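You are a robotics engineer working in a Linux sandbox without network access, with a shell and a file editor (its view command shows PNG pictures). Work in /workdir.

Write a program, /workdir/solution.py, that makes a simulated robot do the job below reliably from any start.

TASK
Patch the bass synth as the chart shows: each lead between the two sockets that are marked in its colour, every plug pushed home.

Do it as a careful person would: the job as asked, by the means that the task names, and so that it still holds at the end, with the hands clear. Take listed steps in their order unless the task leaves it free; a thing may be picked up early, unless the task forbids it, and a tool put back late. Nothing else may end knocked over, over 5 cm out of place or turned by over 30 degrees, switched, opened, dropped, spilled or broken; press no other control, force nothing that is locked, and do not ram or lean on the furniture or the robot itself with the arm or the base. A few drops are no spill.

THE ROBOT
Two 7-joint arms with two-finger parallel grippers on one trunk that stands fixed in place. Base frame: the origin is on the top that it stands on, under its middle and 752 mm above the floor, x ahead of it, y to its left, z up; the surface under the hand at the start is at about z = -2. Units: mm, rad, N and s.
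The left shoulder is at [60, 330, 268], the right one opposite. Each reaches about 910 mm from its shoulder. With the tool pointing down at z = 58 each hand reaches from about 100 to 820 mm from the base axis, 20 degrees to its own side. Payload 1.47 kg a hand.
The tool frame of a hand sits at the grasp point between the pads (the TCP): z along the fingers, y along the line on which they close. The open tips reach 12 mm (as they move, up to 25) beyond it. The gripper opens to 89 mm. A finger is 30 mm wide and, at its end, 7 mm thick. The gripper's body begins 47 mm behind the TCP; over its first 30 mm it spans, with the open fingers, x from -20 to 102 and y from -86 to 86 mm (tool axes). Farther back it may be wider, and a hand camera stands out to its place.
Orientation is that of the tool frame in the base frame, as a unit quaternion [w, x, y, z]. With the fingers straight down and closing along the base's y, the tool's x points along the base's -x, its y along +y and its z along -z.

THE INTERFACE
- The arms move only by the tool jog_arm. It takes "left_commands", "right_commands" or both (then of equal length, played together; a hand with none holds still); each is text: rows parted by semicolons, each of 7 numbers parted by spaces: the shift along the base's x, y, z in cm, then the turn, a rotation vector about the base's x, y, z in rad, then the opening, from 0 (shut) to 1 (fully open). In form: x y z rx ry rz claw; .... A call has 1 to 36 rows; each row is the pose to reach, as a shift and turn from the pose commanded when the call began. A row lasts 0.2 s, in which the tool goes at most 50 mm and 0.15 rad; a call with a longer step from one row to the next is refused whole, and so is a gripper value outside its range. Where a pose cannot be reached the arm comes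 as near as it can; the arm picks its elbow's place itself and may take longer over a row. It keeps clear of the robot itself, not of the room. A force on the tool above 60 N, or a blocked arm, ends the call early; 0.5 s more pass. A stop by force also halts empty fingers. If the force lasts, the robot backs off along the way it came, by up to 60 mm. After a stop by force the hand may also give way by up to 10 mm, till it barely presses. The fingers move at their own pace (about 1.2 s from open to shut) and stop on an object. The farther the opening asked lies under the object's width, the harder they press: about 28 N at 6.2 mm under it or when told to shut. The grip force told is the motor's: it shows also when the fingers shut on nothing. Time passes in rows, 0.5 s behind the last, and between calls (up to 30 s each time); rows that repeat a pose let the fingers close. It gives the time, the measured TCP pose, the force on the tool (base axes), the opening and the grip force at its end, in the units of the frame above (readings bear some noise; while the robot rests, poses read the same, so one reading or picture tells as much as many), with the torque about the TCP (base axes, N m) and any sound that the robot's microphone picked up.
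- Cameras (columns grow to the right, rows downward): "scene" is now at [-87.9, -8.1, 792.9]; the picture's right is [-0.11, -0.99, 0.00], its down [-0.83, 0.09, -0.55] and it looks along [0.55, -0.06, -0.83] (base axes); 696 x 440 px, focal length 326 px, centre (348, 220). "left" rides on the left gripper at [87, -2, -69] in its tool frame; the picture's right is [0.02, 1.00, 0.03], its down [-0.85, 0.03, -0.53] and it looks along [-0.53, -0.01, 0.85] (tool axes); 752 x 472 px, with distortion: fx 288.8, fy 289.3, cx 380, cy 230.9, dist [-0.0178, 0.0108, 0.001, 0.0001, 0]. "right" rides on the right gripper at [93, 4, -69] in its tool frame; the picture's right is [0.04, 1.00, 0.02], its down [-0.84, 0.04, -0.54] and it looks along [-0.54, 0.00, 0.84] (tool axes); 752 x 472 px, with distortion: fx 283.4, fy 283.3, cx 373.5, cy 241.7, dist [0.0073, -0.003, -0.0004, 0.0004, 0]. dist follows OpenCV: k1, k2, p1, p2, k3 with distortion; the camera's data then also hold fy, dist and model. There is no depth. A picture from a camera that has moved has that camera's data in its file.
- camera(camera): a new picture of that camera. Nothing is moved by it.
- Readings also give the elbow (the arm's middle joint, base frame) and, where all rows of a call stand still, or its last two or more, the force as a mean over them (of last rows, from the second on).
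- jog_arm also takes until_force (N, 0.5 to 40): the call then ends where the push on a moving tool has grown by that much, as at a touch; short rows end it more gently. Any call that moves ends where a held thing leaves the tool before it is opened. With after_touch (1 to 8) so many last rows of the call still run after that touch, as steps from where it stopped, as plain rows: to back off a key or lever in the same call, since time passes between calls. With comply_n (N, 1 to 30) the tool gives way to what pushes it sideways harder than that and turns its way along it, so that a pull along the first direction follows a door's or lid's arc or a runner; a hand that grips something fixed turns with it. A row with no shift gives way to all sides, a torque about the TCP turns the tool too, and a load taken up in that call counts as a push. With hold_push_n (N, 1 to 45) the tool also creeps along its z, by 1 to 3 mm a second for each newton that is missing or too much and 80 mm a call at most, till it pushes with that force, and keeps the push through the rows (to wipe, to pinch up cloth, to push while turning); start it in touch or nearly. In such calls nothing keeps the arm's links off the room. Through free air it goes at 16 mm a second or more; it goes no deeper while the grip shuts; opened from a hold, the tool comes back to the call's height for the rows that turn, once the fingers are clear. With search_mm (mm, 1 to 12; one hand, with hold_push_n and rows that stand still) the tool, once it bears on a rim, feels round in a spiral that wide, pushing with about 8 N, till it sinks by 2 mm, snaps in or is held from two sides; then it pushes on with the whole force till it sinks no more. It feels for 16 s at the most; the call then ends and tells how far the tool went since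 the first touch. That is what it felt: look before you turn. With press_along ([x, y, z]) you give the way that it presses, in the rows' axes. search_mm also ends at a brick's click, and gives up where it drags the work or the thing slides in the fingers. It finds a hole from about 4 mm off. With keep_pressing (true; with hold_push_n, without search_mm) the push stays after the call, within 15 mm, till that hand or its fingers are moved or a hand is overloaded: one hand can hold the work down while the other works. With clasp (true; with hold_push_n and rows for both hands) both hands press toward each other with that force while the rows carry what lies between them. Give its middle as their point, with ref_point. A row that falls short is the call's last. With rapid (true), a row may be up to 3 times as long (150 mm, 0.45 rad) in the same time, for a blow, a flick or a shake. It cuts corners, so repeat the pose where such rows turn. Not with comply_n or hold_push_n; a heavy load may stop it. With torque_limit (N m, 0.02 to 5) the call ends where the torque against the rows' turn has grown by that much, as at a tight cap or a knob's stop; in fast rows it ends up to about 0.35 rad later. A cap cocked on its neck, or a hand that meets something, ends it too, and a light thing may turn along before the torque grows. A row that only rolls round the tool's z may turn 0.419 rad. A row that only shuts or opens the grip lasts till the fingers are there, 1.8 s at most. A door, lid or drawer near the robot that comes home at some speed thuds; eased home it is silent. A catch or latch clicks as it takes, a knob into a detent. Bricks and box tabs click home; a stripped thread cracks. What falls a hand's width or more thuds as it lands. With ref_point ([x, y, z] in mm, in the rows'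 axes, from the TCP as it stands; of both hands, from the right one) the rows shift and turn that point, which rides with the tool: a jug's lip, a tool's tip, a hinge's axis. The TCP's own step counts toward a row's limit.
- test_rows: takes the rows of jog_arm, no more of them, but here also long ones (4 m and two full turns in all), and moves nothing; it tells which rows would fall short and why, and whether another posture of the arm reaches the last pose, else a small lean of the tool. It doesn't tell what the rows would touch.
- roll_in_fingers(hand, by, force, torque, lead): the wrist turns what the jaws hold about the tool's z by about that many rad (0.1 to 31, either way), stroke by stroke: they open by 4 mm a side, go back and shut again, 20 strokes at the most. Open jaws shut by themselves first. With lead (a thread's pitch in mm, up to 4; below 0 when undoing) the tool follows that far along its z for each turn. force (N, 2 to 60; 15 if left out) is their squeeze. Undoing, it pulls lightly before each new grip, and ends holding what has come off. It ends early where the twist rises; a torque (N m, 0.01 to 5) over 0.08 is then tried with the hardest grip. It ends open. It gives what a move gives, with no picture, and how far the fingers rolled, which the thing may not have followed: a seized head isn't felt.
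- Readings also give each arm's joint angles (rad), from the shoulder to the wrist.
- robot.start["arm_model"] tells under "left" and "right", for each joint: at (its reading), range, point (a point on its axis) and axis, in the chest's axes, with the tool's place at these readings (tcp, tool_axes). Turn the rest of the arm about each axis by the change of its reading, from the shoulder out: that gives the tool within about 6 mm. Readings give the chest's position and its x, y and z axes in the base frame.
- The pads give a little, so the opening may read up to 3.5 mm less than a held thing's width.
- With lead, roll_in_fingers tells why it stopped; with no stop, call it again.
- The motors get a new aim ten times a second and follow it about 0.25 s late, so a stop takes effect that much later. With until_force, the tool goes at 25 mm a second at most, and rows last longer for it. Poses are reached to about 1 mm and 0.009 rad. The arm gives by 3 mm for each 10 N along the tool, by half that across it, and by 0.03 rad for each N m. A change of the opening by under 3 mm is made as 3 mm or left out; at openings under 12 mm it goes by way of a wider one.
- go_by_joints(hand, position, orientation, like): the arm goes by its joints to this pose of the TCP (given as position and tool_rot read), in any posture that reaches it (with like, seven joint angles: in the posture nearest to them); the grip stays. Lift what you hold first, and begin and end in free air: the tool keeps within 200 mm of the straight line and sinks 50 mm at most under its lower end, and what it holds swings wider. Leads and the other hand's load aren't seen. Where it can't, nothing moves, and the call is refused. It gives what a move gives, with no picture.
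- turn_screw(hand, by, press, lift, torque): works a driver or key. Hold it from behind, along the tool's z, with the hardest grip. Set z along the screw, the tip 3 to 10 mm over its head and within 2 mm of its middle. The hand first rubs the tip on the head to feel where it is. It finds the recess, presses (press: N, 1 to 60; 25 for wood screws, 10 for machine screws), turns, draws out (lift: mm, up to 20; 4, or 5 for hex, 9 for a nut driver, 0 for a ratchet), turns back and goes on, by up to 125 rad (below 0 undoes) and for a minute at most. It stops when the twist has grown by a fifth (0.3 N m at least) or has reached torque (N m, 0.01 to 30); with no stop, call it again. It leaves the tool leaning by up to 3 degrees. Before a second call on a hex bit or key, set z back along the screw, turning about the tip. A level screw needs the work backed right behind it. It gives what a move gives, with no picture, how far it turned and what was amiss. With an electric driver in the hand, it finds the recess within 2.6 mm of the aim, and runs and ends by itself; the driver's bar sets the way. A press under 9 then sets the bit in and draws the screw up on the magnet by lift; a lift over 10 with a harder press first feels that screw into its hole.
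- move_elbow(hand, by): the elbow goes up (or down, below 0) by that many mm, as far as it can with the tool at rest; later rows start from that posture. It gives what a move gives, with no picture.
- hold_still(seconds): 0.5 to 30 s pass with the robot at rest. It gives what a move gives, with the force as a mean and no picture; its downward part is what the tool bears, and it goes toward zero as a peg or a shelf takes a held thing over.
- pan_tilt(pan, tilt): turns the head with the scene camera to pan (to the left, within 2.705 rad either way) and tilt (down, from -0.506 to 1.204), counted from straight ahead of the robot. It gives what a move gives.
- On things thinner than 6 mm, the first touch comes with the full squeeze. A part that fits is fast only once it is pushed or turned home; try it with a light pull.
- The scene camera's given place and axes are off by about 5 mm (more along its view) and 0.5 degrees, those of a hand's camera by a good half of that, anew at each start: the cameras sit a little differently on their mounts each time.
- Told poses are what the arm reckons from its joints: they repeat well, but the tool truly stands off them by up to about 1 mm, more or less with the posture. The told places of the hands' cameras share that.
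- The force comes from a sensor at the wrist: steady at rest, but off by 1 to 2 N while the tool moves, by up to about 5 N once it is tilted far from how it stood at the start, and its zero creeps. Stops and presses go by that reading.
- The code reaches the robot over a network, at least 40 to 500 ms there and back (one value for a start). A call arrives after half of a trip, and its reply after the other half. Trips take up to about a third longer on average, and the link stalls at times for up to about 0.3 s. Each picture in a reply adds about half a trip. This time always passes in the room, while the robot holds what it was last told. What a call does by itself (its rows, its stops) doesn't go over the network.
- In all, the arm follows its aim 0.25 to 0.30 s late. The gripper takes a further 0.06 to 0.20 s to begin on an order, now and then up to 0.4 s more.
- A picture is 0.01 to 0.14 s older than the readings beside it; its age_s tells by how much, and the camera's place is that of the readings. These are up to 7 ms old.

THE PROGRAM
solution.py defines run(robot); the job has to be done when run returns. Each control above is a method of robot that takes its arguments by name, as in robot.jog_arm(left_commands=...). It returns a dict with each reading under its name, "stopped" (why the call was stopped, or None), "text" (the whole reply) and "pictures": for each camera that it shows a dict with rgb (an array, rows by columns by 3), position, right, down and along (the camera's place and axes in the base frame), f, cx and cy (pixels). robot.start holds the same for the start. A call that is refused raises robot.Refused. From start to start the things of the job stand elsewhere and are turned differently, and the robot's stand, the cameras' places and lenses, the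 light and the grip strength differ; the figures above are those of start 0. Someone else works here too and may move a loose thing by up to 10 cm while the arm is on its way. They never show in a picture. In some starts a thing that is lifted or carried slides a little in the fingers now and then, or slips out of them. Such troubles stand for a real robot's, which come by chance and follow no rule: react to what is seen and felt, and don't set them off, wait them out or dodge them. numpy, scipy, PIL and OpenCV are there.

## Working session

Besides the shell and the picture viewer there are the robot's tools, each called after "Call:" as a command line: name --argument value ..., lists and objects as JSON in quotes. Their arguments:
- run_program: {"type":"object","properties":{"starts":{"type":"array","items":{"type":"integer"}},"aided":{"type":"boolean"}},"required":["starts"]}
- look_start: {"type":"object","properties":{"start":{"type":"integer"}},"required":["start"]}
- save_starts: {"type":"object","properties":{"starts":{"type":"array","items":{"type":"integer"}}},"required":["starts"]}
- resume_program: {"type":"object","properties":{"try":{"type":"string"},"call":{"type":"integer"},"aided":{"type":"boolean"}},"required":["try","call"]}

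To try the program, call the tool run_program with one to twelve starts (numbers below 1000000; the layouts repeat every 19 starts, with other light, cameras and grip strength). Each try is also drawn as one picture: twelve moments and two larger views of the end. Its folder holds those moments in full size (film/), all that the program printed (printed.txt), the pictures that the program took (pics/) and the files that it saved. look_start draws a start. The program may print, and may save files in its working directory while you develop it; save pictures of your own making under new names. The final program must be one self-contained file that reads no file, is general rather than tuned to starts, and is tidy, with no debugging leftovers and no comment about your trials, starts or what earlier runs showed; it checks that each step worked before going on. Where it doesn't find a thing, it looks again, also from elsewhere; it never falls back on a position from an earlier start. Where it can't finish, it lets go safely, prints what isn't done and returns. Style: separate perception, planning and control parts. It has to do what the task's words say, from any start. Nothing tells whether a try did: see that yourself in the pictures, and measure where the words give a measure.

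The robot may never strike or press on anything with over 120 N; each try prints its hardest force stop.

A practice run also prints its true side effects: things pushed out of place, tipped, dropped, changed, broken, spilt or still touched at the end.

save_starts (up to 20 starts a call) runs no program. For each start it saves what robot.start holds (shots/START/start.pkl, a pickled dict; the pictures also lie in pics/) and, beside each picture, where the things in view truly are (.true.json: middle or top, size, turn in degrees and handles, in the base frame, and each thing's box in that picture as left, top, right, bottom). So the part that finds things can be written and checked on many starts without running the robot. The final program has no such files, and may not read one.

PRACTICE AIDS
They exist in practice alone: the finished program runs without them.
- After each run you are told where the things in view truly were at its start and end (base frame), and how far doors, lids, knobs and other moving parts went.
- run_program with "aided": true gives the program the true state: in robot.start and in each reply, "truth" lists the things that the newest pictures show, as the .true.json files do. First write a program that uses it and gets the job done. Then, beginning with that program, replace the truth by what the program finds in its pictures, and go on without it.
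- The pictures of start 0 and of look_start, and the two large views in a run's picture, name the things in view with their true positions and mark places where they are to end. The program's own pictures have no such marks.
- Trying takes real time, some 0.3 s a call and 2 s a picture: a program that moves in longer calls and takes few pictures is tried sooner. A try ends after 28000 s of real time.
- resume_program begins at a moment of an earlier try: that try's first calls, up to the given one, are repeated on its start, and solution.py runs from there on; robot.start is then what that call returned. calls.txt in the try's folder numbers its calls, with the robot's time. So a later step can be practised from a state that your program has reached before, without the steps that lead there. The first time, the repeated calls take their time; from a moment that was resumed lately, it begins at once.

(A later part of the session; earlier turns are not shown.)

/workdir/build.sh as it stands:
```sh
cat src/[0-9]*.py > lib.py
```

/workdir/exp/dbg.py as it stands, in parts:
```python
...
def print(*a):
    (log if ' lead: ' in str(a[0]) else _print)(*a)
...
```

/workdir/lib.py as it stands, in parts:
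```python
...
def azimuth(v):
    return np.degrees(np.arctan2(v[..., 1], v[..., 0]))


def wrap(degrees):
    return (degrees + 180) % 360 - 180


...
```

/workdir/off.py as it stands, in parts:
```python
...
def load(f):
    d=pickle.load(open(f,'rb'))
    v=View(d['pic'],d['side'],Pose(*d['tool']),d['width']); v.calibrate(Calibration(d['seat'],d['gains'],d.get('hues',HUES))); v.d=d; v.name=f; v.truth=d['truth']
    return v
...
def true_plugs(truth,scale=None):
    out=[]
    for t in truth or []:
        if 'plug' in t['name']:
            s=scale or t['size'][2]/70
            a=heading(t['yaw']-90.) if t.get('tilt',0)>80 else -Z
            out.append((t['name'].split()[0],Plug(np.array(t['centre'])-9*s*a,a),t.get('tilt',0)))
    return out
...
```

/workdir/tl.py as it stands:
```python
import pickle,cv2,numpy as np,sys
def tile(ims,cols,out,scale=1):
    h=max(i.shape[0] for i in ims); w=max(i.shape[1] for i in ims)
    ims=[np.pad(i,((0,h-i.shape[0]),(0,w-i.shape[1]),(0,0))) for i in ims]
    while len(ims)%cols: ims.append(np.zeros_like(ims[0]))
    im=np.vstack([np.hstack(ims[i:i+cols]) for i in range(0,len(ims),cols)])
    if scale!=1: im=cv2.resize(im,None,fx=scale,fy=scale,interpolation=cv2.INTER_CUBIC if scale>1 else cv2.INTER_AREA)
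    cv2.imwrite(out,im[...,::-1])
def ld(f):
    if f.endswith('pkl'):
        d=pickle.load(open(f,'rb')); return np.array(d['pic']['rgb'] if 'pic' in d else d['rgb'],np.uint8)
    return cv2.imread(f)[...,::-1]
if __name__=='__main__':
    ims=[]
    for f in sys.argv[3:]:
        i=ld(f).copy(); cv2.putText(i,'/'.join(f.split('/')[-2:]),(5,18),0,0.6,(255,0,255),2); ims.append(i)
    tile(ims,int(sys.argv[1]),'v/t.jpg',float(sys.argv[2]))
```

```bash
cd /workdir && python3 t42.py runs/034_*; ls runs/034_start4035/pics/*.png | xargs -n1 basename | sed 's/_left.png/l/; s/_right.png/r/' | tr '\n' ' '
```

```text
4035 moved 0.3 p(0, 1) [4.3, 4.7] bare0 p(1, 1) [4.6] bare0 y(1, 0) [3.4, 2.9] bare0 y(1, 2) [5.3] bare0
4036 moved 0.0 p(0, 1) [2.9, 4.4, 3.2] bare0 p(1, 1) [] bare0 y(1, 0) [2.4, 4.5, 2.3] bare0 y(1, 2) [4.7] bare0
4037 moved 0.2 p(0, 1) [3.5, 2.0, 3.7, 4.3] bare0 p(1, 1) [4.0] bare0 y(1, 0) [2.9, 2.7] bare0 y(1, 2) [1.3, 4.0, 1.4, 4.5] bare0
4039 moved 0.4 p(0, 1) [2.0, 4.0, 3.6] bare0 p(1, 1) [] bare0 y(1, 0) [] bare0 y(1, 2) [3.4, 3.2, 4.2, 2.8] bare0
4040 moved 0.4 p(0, 1) [2.8, 1.8, 2.1] bare0 p(1, 1) [2.0] bare0 y(1, 0) [2.0, 1.8] bare0 y(1, 2) [4.1] bare0
4041 moved 0.2 p(0, 1) [3.0, 3.3, 4.2] bare0 p(1, 1) [1.7, 3.0] bare0 y(1, 0) [4.4] bare0 y(1, 2) [2.4, 4.0, 2.5] bare0
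4042 moved 0.1 p(0, 1) [5.0, 3.0, 2.0] bare0 p(1, 1) [3.6] bare0 y(1, 0) [4.0, 1.6] bare0 y(1, 2) [] bare0
4043 moved 0.1 p(0, 1) [2.5, 4.5] bare0 p(1, 1) [0.4, 6.0] bare0 y(1, 0) [2.5] bare0 y(1, 2) [2.8, 1.8, 3.7] bare0
4046 moved 0.2 p(0, 1) [2.9, 4.0] bare0 p(1, 1) [0.7, 4.8] bare0 y(1, 0) [2.2, 3.2, 1.4, 5.1, 4.6] bare0 y(1, 2) [2.4, 1.9, 2.4, 4.1] bare0
4057 moved 0.2 p(0, 1) [3.8, 3.2, 1.3, 4.8] bare0 p(1, 1) [2.9, 1.3, 1.3, 3.1] bare0 y(1, 0) [2.7, 4.5, 1.4] bare0 y(1, 2) [2.7, 2.4, 3.2, 2.2] bare0
000l 000r 000_scene.png 005r 008r 011r 014r 017r 019r 022r 029l 031l 034l 036l 039l 045r 047r 054r 076l 079l 081l 084l 087l 088r 093l 110l 133r 156r 175l 177l 183l 198r 200r 203r 206r 208r 209l 214r 230r 252l 270l 290r 292r 297r 309r 311r 317r 337l 339l 341l 344l 346l 347r 350l 368l 391r 409r 425l 427l 433l 447r 449r 451r 454r 456r 457l 460r 478r 501l 518l 537l 539l 544l 558r 560r 562r 565r 567r 568l 571r 588r 609l 675l 695r 697r 703r 721l 723l 725l 727l 730l 732l 733r 736l 753l 776r 797r 816l 819l 822l 828r 831r 833r 
```

View /workdir/v/t.jpg

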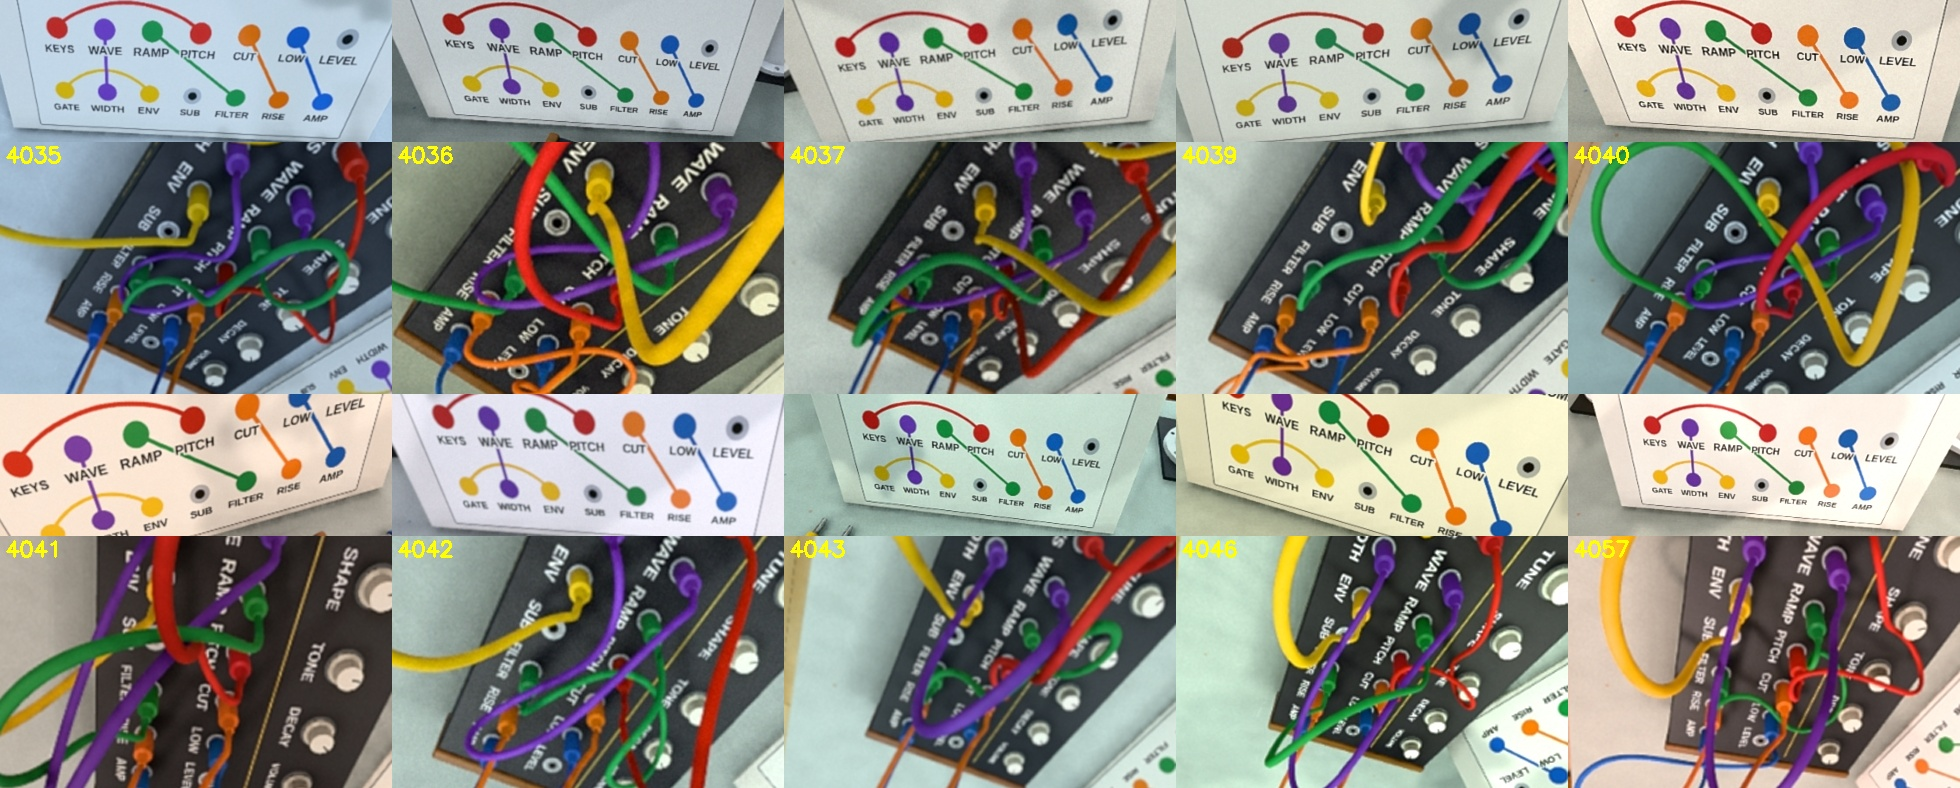

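```bash
cd /workdir && python3 t43.py runs/034_start4036 runs/034_start4039 runs/034_start4043 > /dev/null; python3 - <<'EOF'
import cv2,glob,numpy as np,os,json
ims=[]
for k in ('045','290','297','309','311','317'):
    f=glob.glob(f'runs/034_start4035/pics/{k}_*.png')[0]
    im=cv2.resize(cv2.imread(f),None,fx=.85,fy=.85); cv2.putText(im,os.path.basename(f),(5,20),0,.7,(0,0,255),2); ims.append(im)
cv2.imwrite('v/u.jpg',np.vstack([np.hstack(ims[j:j+3]) for j in range(0,6,3)]))
EOF
```

```text
(no output)
```

View /workdir/v/t.jpg

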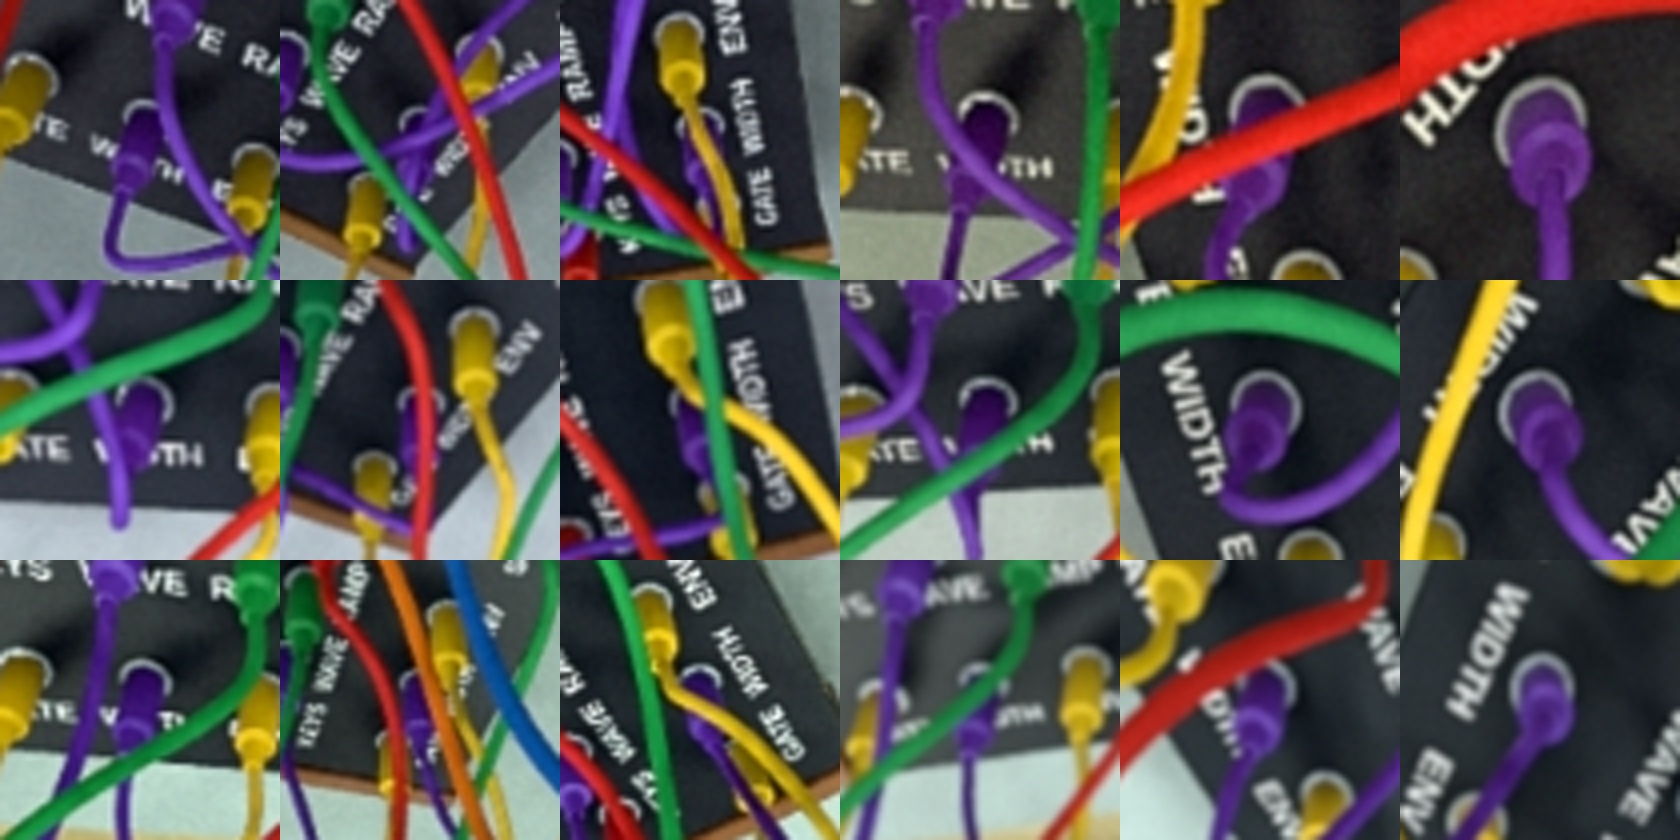

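View /workdir/v/u.jpg

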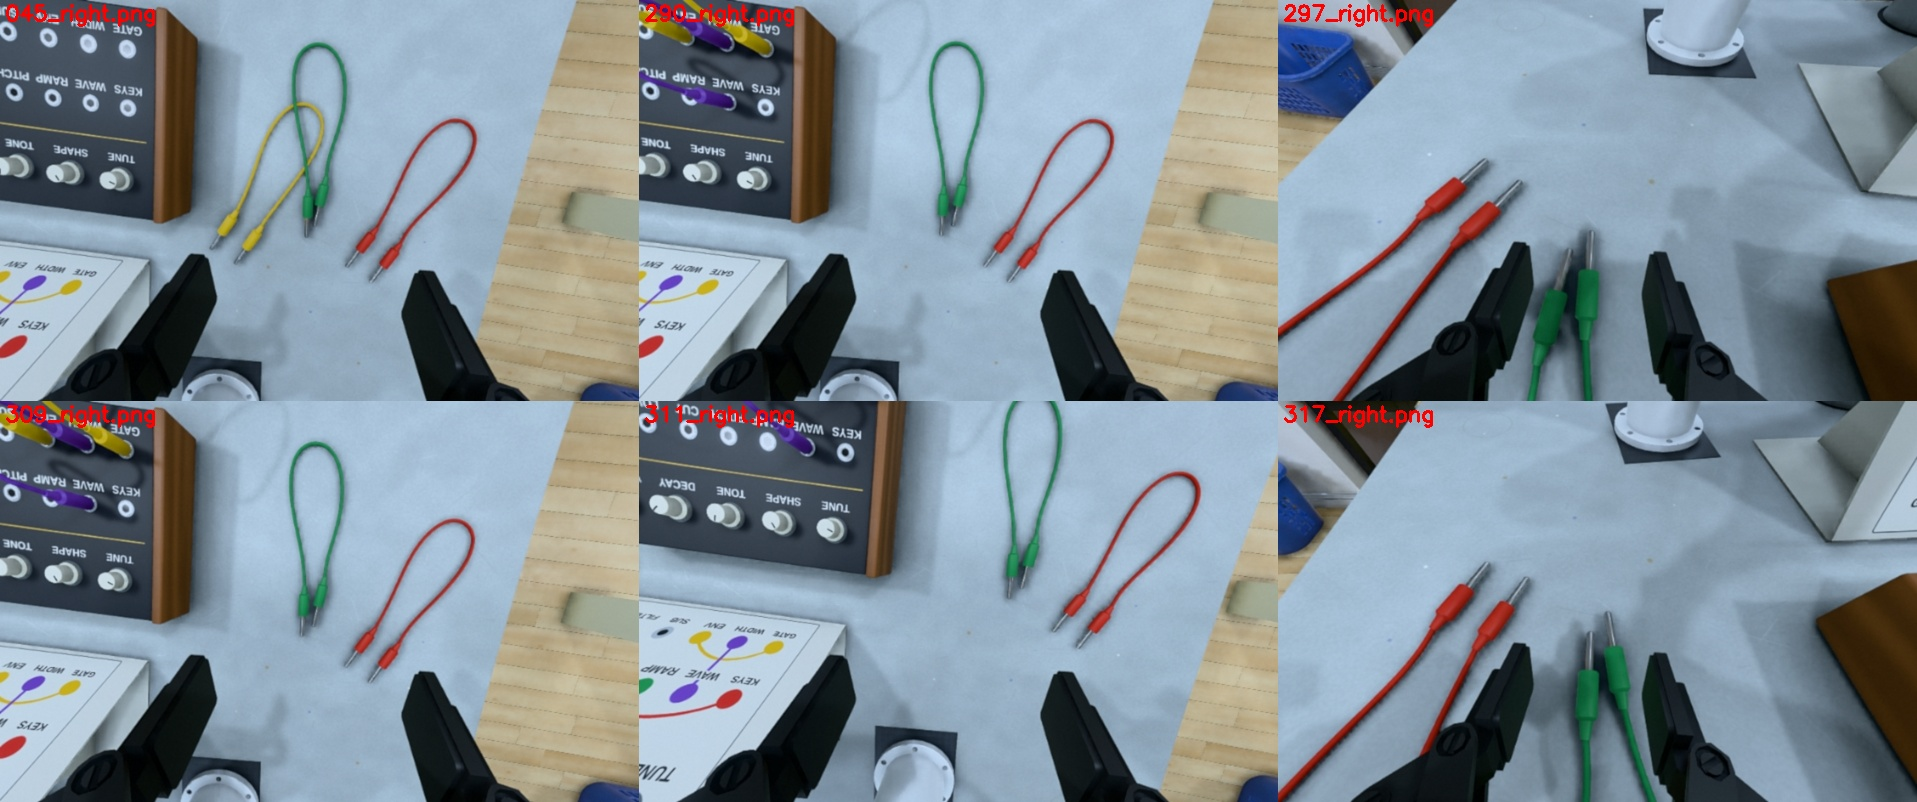

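```bash
cd /workdir && cat > t52.py <<'EOF'
import os; os.environ['NOBUILD']='1'
from off import *
n=0
for d in sorted(glob.glob('shots/*'),key=lambda d:(int(d[6:])%19,int(d[6:]))):
    k=int(d[6:]); T={}
    for f in glob.glob(d+'/pics/*.true.json'):
        for c,p,t in true_plugs(json.load(open(f))['things']): T[c,tuple(p.centre.round())]=(c,p,t)
    T=list(T.values()); n+=1
    for (c,p,t),(e,q,_) in itertools.combinations(T,2):
        g=cdist(p.centre+np.outer(np.arange(-14,15,2),p.axis),q.centre+np.outer(np.arange(-14,15,2),q.axis)).min()
        if g<30: print(k,k%19,c,e,'%.0f'%g,'along %.0f'%((q.centre-p.centre)@p.axis),'angle %.0f'%wrap(azimuth(p.axis)-azimuth(q.axis)))
print(n)
EOF
python3 t52.py; ls exp; for f in exp/e1[0-3].py; do echo "# $f"; cat $f; done; grep -l "pkl" exp/*.py
```

```text
5 5 blue orange 29 along -29 angle 2
7 7 green green 17 along 21 angle -13
7 7 blue orange 27 along 1 angle 1
1014 7 green green 17 along 21 angle -13
1014 7 blue orange 27 along 1 angle 1
1033 7 green green 17 along 21 angle -13
1033 7 blue orange 27 along 1 angle 1
1052 7 green green 17 along 22 angle -14
1052 7 blue orange 27 along 1 angle 1
13 13 blue orange 27 along -0 angle 1
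1020 13 blue orange 27 along -0 angle 1
1039 13 blue orange 27 along -0 angle 1
1058 13 blue orange 27 along -0 angle 1
18 18 yellow green 29 along 10 angle 3
1025 18 yellow green 29 along 10 angle 2
1044 18 yellow green 28 along 10 angle 3
1063 18 yellow green 28 along 10 angle 3
79
cam.py
dbg.py
e0.py
e1.py
e10.py
e11.py
e12.py
e13.py
e2.py
e3.py
e4.py
e5.py
e6.py
e7.py
e8.py
e9.py
lib0.py
# exp/e10.py
Lead.SETBACKS=6
_p7=Lead.patch
def after(self):
    if getattr(self,'once',0): return
    self.once=1
    _p7(self)
    scene(self.arms[0].robot,'after')
Lead.patch=after
_ph=Handling.push_home; _pr=Arm.press; SKIP=[0]
def push_home(self,*a):
    SKIP[0]=self.colour=='blue'
    return _ph(self,*a)
Handling.push_home=push_home
def press(self,h,f,s):
    return False if SKIP[0] and f==32 else _pr(self,h,f,s)
Arm.press=press
# exp/e11.py
Lead.SETBACKS=5
_po=patching_order
def patching_order(patch): return [c for c in _po(patch) if c in ('yellow','green','red')]
def inspect(*a): pass
# exp/e12.py
Lead.SETBACKS=7
STAGES=['over','second','hoist','holder','lift','catcher']; PLAN={}
def release(steps,stage,arm):
    if PLAN.get(steps.colour)==stage:
        PLAN.pop(steps.colour); log('   !! TEST release at',stage)
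        if stage=='lift': arm.ease(arm.pose.shifted(90*Z))
        h=arm.held; arm.held=None
        arm.grip(45); arm.jog(rest=4); arm.grip(0)
        arm.held=h; arm.jog()
_po=patching_order; _ps=patch_synth
def patch_synth(robot,arms,world):
    global SEED; SEED=int(abs(robot.start['left_position'][1])*10)%6
    return _ps(robot,arms,world)
def patching_order(patch):
    o=_po(patch); PLAN.update({c:STAGES[(k+SEED)%6] for k,c in enumerate(o)}); print(*[c[0]+':'+s for c,s in PLAN.items()]); return o
def dangle(self, arm, spot):
    release(self,'lift',arm)
    course = arm.travel(arm.planner.dangles(arm.held, arm.pose, spot, self.misses[arm] - 1))
    self.world.loose.pop(self.colour, None)
    release(self,'hoist',arm)
    if not arm.ease(course.poses[1]):
        raise Setback("the lead could not be carried over the synth")
    release(self,'over',arm)
Handling.dangle=dangle
_bo=Handling.bring_over
def bring_over(self,arm,socket):
    if arm.other.held: release(self,'holder',arm.other)
    else: release(self,'second',arm)
    f=_bo(self,arm,socket)
    if arm.other.held: release(self,'catcher',arm)
    return f
Handling.bring_over=bring_over
_p7=Lead.patch
def after(self):
    self.passes=getattr(self,'passes',0)+1
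    if self.passes>2 or self.done: return
    _p7(self)
    scene(self.arms[0].robot,'after')
Lead.patch=after
# exp/e13.py

_ho=Handling.hand_over
def hand_over(self,holder,socket):
    if not hasattr(self,'forced'):
        self.forced=True; holder.other.park(); self.misses[holder]=1+len(self.world.filled)//2%3
        self.dangle(holder,catching_spot(self.world.synth,socket,holder.other.sign,len(self.world.filled)//2%3))
        self.misses[holder]=3; log('   !! TEST lay down'); return
    _ho(self,holder,socket)
Handling.hand_over=hand_over
_sd=Handling.set_down
def set_down(self,arm):
    _sd(self,arm); arm.rise(); arm.look(); scene(arm.robot,'laid')
Handling.set_down=set_down
exp/dbg.py
exp/e4.py
exp/lib0.py
```

```bash
cd /workdir && for d in 015_start7 017_start198 018_start387; do echo == $d; sed -n '/===== green/,/dangle/p' runs/$d/log.txt | grep -v "travel\|pic \|locate" | cut -c1-170 | head -24; done; cat runs/026_start3009/printed.txt; cat exp/e4.py | head -30; sed -n '/^class World/,/^class Planner/p' lib.py
```

```text
== 015_start7
===== green
#208 428.9 r grip<find_loose_plug [506.5, -62.0, 350.1] F [0.5, 0.0, -0.3] w 88.8   ['stops so far: 1, the hardest at 74 N']
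   > lying = [Plug([ 403.8 -451.1    6.4] [-1.0, 0.0, 0.0] q0.89) Plug([ 420.4 -473.3    6.4] [-0.99, 0.17, 0.0] q0.89)]
#213 435.2 r grip<pick_up [261.9, -496.0, 242.3] F [0.9, -0.4, -1.3] w 56.0   ['stops so far: 1, the hardest at 74 N']
#215 445.3 r pick_up [435.2, -476.6, 70.0] F [0.3, 0.3, 1.9] w 56.0  {'until_force': 4} ['stops so far: 1, the hardest at 74 N']
   > again = Plug([ 418.5 -473.3    6.4] [-0.99, 0.16, 0.0] q0.91)
#217 446.9 r grip<pick_up [435.1, -476.6, 70.1] F [0.1, 0.3, 1.9] w 22.0   ['stops so far: 1, the hardest at 74 N']
#218 448.3 r pick_up [433.7, -475.6, 40.5] F [0.1, 0.3, 2.0] w 22.0   ['stops so far: 1, the hardest at 74 N']
#219 451.9 r pick_up [434.0, -475.6, 25.6] F [0.5, 0.5, 3.0] w 22.0  {'until_force': 3} ['stops so far: 1, the hardest at 74 N', 'stopped in row 15 (right hand): FORCE']
#220 452.7 r pick_up [433.9, -476.0, 26.5] F [0.3, 0.2, 1.9] w 22.0   ['stops so far: 1, the hardest at 74 N']
#221 454.1 r grip<close_on<pick_up [433.9, -476.0, 26.5] F [0.3, 0.3, 2.0] w 14.4   ['stops so far: 1, the hardest at 74 N']
#222 460.4 r pick_up [435.2, -475.6, 168.7] F [0.1, 0.2, 1.6] w 14.4  {'until_force': 4} ['stops so far: 1, the hardest at 74 N']
#225 479.8 r hand_over [501.0, -128.3, 636.4] F [0.7, -2.3, -2.2] w 14.4   ['stops so far: 1, the hardest at 74 N']
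#226 481.9 r hand_over [514.9, -51.9, 636.0] F [0.8, -2.4, -2.0] w 14.4   ['stops so far: 1, the hardest at 74 N']
#227 483.7 l grip<hand_over [320.4, 479.8, 340.3] F [0.1, 0.1, -0.2] w 88.8   ['stops so far: 1, the hardest at 74 N']
#230 489.3 l hand_over [408.1, -152.2, 291.5] F [-1.1, 0.0, -0.1] w 88.8   ['stops so far: 1, the hardest at 74 N']
   > hanging [ 483.9 -105.3  212.7] = Plug([476.2 -62.  233.6] [-0.04, 0.11, -0.99] q0.80)
#232 491.1 l catch<hand_over [423.9, -66.8, 248.6] F [-1.0, -0.1, -0.1] w 50.0   ['stops so far: 1, the hardest at 74 N']
#233 493.4 l catch<hand_over [463.7, -64.3, 247.6] F [-1.0, -0.1, -0.2] w 50.0   ['stops so far: 1, the hardest at 74 N']
   > shifted [-11.3   3.5] q0.20
#235 495.2 l grip<close_on<catch [463.7, -64.4, 247.5] F [-1.0, 0.0, -0.1] w 0.0   ['stops so far: 1, the hardest at 74 N']
#236 496.4 l grip<let_go<close_on [463.7, -64.4, 247.4] F [-1.1, 0.0, -0.3] w 22.8   ['stops so far: 1, the hardest at 74 N']
   !! next_step the fingers did not close on the green plug alone
#239 497.7 r wait<rise<rise [514.8, -51.8, 636.0] F [0.7, -2.4, -1.9] w 14.4  {'seconds': 0.5} ['stops so far: 1, the hardest at 74 N']
== 017_start198
===== green
#539 1079.0 r grip<find_loose_plug [319.7, -479.7, 339.8] F [0.1, 0.8, -1.0] w 88.5   
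   > lying = [Plug([ 427.9 -144.9    5.6] [-1.0, 0.1, 0.0] q0.93) Plug([ 425.7 -185.7    5.6] [-1.0, 0.06, 0.0] q0.93)]
#544 1087.9 r grip<pick_up [347.1, -191.5, 242.1] F [0.3, 0.8, -0.7] w 55.5   
#547 1099.6 r pick_up [443.2, -146.4, 69.9] F [0.3, 0.7, -0.5] w 55.5  {'until_force': 4.0} 
   > again = Plug([ 426.9 -144.9    5.6] [-1.0, 0.09, 0.0] q0.98)
#549 1101.8 r grip<pick_up [443.2, -146.4, 70.2] F [0.2, 0.6, -0.5] w 28.5   
#550 1103.5 r pick_up [442.4, -146.7, 40.0] F [-0.1, 0.6, -0.2] w 28.5   
#551 1107.5 r pick_up [442.6, -145.9, 24.5] F [-0.3, 0.3, 0.4] w 28.5 M [-0.03, 0.04, 0.07]  {'until_force': 3} ['stopped in row 16 (right hand): FORCE']
#552 1108.6 r pick_up [442.5, -145.9, 25.5] F [-0.1, 0.5, -0.2] w 28.5   
#553 1110.1 r grip<pinch<close_on [442.5, -145.9, 25.4] F [0.0, 0.4, -0.1] w 13.2   
#554 1117.6 r pick_up [442.7, -146.0, 190.0] F [0.1, 0.4, -0.8] w 13.2  {'until_force': 4.0} 
#555 1141.4 r glide [442.2, -145.8, 703.8] F [0.0, 0.9, -0.9] w 13.2  {'until_force': 4.0} 
#556 1153.5 r dangle [500.4, 124.0, 704.1] F [0.1, 0.3, -0.9] w 13.2  {'until_force': 4.0} 
===== green
===== orange
===== blue
===== red
   > shifted [-12.8  -2.3] q0.00
   > gap_under  [1 0] = None
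   > shifted [-12.9  -2.6] q0.00
   > gap_under  [1 0] = None
   > shifted [-12.9  -2.6] q0.00
   > gap_under  [1 0] = None
== 018_start387
===== green
#281 619.8 r grip<find_loose_plug [319.4, -480.1, 339.8] F [-0.1, -0.2, 0.0] w 88.5   
   > lying = [Plug([ 402.3 -450.7    6.9] [-1.0, -0.01, 0.0] q0.93) Plug([ 415.6 -473.7    6.9] [-0.99, 0.17, 0.0] q0.93)]
#286 627.7 r grip<pick_up [345.7, -379.0, 243.7] F [0.1, 0.0, -0.1] w 55.6   
#289 639.2 r pick_up [416.9, -450.4, 70.8] F [-0.1, -0.3, 0.1] w 55.6  {'until_force': 4.0} 
   > again = Plug([ 402.1 -450.8    6.9] [-1.0, -0.01, 0.0] q0.98)
#291 641.1 r grip<pick_up [416.9, -450.4, 71.0] F [-0.1, -0.3, 0.0] w 21.7   
#292 642.7 r pick_up [417.5, -450.8, 39.9] F [0.0, -0.2, 0.2] w 21.7   
#293 644.5 r pick_up [417.5, -450.4, 38.0] F [-0.1, 0.1, 1.0] w 21.7 M [-0.02, 0.01, -0.01]  {'until_force': 3} ['stopped in row 5 (right hand): FORCE']
#294 645.5 r pick_up [417.4, -451.5, 39.0] F [0.2, -0.4, -0.2] w 21.7   
#295 646.8 r grip<pinch<close_on [417.2, -451.3, 39.0] F [0.1, -0.2, 0.1] w 0.0   
#296 648.5 r grip<let_go<pinch [417.2, -451.3, 39.0] F [0.3, -0.7, 0.2] w 22.0   
   !! next_step the fingers did not close on the plug alone
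green lead: the fingers did not close on the plug alone
#298 656.0 r rise [417.0, -451.1, 199.2] F [0.2, -0.4, 0.2] w 22.0 M [-0.01, 0.02, -0.04]  {'until_force': 4.0} 
#299 658.0 r grip<find_loose_plug [417.0, -451.1, 198.9] F [0.3, -0.5, 0.2] w 88.9   
   > lying = [Plug([ 402.6 -451.3    6.9] [-1.0, -0.01, 0.0] q0.93) Plug([ 415.5 -473.3    6.9] [-0.99, 0.16, 0.0] q0.93)]
#305 668.7 r grip<pick_up [345.9, -380.1, 243.6] F [-0.1, -0.2, 0.2] w 55.6   
#308 679.4 r pick_up [430.3, -475.5, 70.8] F [-0.1, -0.3, 0.2] w 55.6  {'until_force': 4.0} 
   > again = Plug([ 415.4 -473.5    6.9] [-0.99, 0.16, 0.0] q0.98)
#310 681.4 r grip<pick_up [430.4, -475.5, 71.1] F [0.0, -0.1, 0.2] w 21.7   
#311 683.0 r pick_up [430.9, -475.4, 40.3] F [0.0, -0.2, 0.1] w 21.7   
#312 686.9 r pick_up [430.7, -475.9, 25.2] F [0.0, 0.0, 0.8] w 21.7 M [-0.03, 0.05, 0.0]  {'until_force': 3} ['stopped in row 16 (right hand): FORCE']
#313 687.9 r pick_up [430.8, -475.9, 26.4] F [0.1, -0.5, 0.3] w 21.7   
green lead: the fingers did not close on the plug alone
All leads are patched.
def gj(A,p,R,**k):
    t=time.time(); A.r=A.robot.go_by_joints(hand=A.side,position=[float(v) for v in p],orientation=R2q(R),**k); A.sync(); print('gj',A.r['time_s'],A.mp,A.q,A.r['stopped'],time.time()-t)
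def run(robot):
    L=Arm(robot,'left'); A=Arm(robot,'right')
    print(time.time())
    gj(L,[480,0,260],ori(180,0)); L.move(w=30)
    gj(A,[450,-190,370],ori(-90,-63)); snap(robot,'right','h0'); pickle.dump(L.r,open('h0r.pkl','wb'))
    gj(L,[450,60,260],ori(270,0)); snap(robot,'right','h1'); pickle.dump(L.r,open('h1r.pkl','wb'))
    gj(A,[480,-130,260],ori(-90,-63))
    c=np.array([473,160,5.]); a=az(-89)
    R=ori(-89,60)
    gj(L,[473,220,200],R)
    G=np.array([-10,0,21.])
    g=c+a*(5-17)
    L.move(g-R@G+Z*6)
    L.move(g-R@G-Z*6,step=1,until_force=3)
    L.move(L.p+Z*.7)
    L.move(w=0)
    L.move(L.p+Z*300,step=30); truth(snap(robot,'right','d0'),'orange')
    L.move(L.p+Z*130,step=20); truth(snap(robot,'right','d1'),'orange')
    L.move([400,270,L.p[2]],ori(200,30),step=20); truth(snap(robot,'right','d2'),'orange');truth(snap(robot,'right','d2'),'orange')
    L.move([480,260,340],ori(190,10),step=20); truth(snap(robot,'right','d3'),'orange')
    L.move([560,180,220],ori(180,-10),step=20); truth(snap(robot,'right','d4'),'orange')
    S=np.array([560,12,60]); R=ori(180,-30)
    L.move(S+Z*(47+10)-R@G,R); truth(snap(robot,'right','d5'),'orange'); snap(robot,'scene','s1')
    print(time.time())
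class World:
    """What is known of the work place.

    `filled` are the sockets with a plug in them, `home` or not; `hanging` is where a lead hangs from a hand;
    `loose` has points of each lead that still lies on the table.
    """
    table: float
    synth: Synth = None
    chart: Chart = None
    filled: set = field(default_factory=set)
    home: set = field(default_factory=set)
    hanging: np.ndarray = None
    loose: dict = field(default_factory=dict)

    @property
    def scale(self):
        return self.synth.scale

    def vacate(self, socket):
        self.filled.discard(socket)
        self.home.discard(socket)

    def tether(self, socket):
        """Where the cord ties the plug for that socket once its other plug is in, and how far it reaches."""
        partner = self.chart.partner(socket)
        return (self.synth.upright(partner, 40).centre, 0.78 * CORD * self.scale) if partner in self.filled else None

    def floor(self, points):
        """Height of the table or the panel, whichever lies under the points."""
        return np.where(self.synth.outside(points) < 0, self.synth.origin[2], self.table)

    def distance(self, points):
        """Distance from the synth, its knobs, the plugs standing in it and the chart."""
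        synth, scale = self.synth, self.scale
        local = synth.frame.to_local(points)
        outside = synth.outside(points)
        cheeks = np.maximum(outside, scale * (CASE_HALF - CHEEK_WIDTH) - abs(local[..., 1]))
        least = np.minimum(corner_distance(outside, local[..., 2] + 5),
                           corner_distance(cheeks, local[..., 2] - scale * CHEEK_RISE))
        plugs = SOCKET_VU[[SOCKETS.index(name) for name in self.filled]]
        for places, radius, height in ((KNOB_VU, KNOB_RADIUS + 3, KNOB_HEIGHT + 3),
                                       (plugs, BARREL_RADIUS, BARREL + SLEEVE)):
            if len(places):
                level = cKDTree(places * scale).query(local[..., :2])[0] - radius * scale
                least = np.minimum(least, corner_distance(level, local[..., 2] - height * scale))
        if self.chart is not None:
            least = np.minimum(least, self.chart.distance(points) - 5 - 7 * ramp(points[..., 2], 80, 200))
        return least

    def room(self, pose, socket=None):
        """The clearance of a hand that works down among the things, on the plug in that socket if one is named."""
        points = pose.to_base(HAND_SURFACE)
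        others = replace(self, filled=self.filled - {socket})
        return min(others.distance(points).min(), points[:, 2].min() - self.table + 5)

    def headroom(self, points):
        """Distance from all that a hand in passing keeps clear of, arching cords included."""
        least = np.minimum(self.distance(points), points[..., 2] - self.table - 30)
        for socket in self.filled:
            least = np.minimum(least, norm(points - self.synth.upright(socket, 0).centre) - self.scale * CORD / 2)
        return least

    def clear_of_cords(self, pose, direction=Z):
        """The first pose along the direction from which the hand can pass freely."""
        lifts = np.outer(np.arange(0, 300, 10), direction)
        clear = self.headroom(pose.to_base(HAND_OUTLINE) + lifts[:, None]).min(1) > 10
        return pose.shifted(lifts[clear.argmax() if clear.any() else -1])


@dataclass
class Course:
    """Poses that an arm can pass through in a row, with its postures at the two ends."""
    poses: list
    first: np.ndarray
    last: np.ndarray
    cost: float
    detail: object


class Planner:
```

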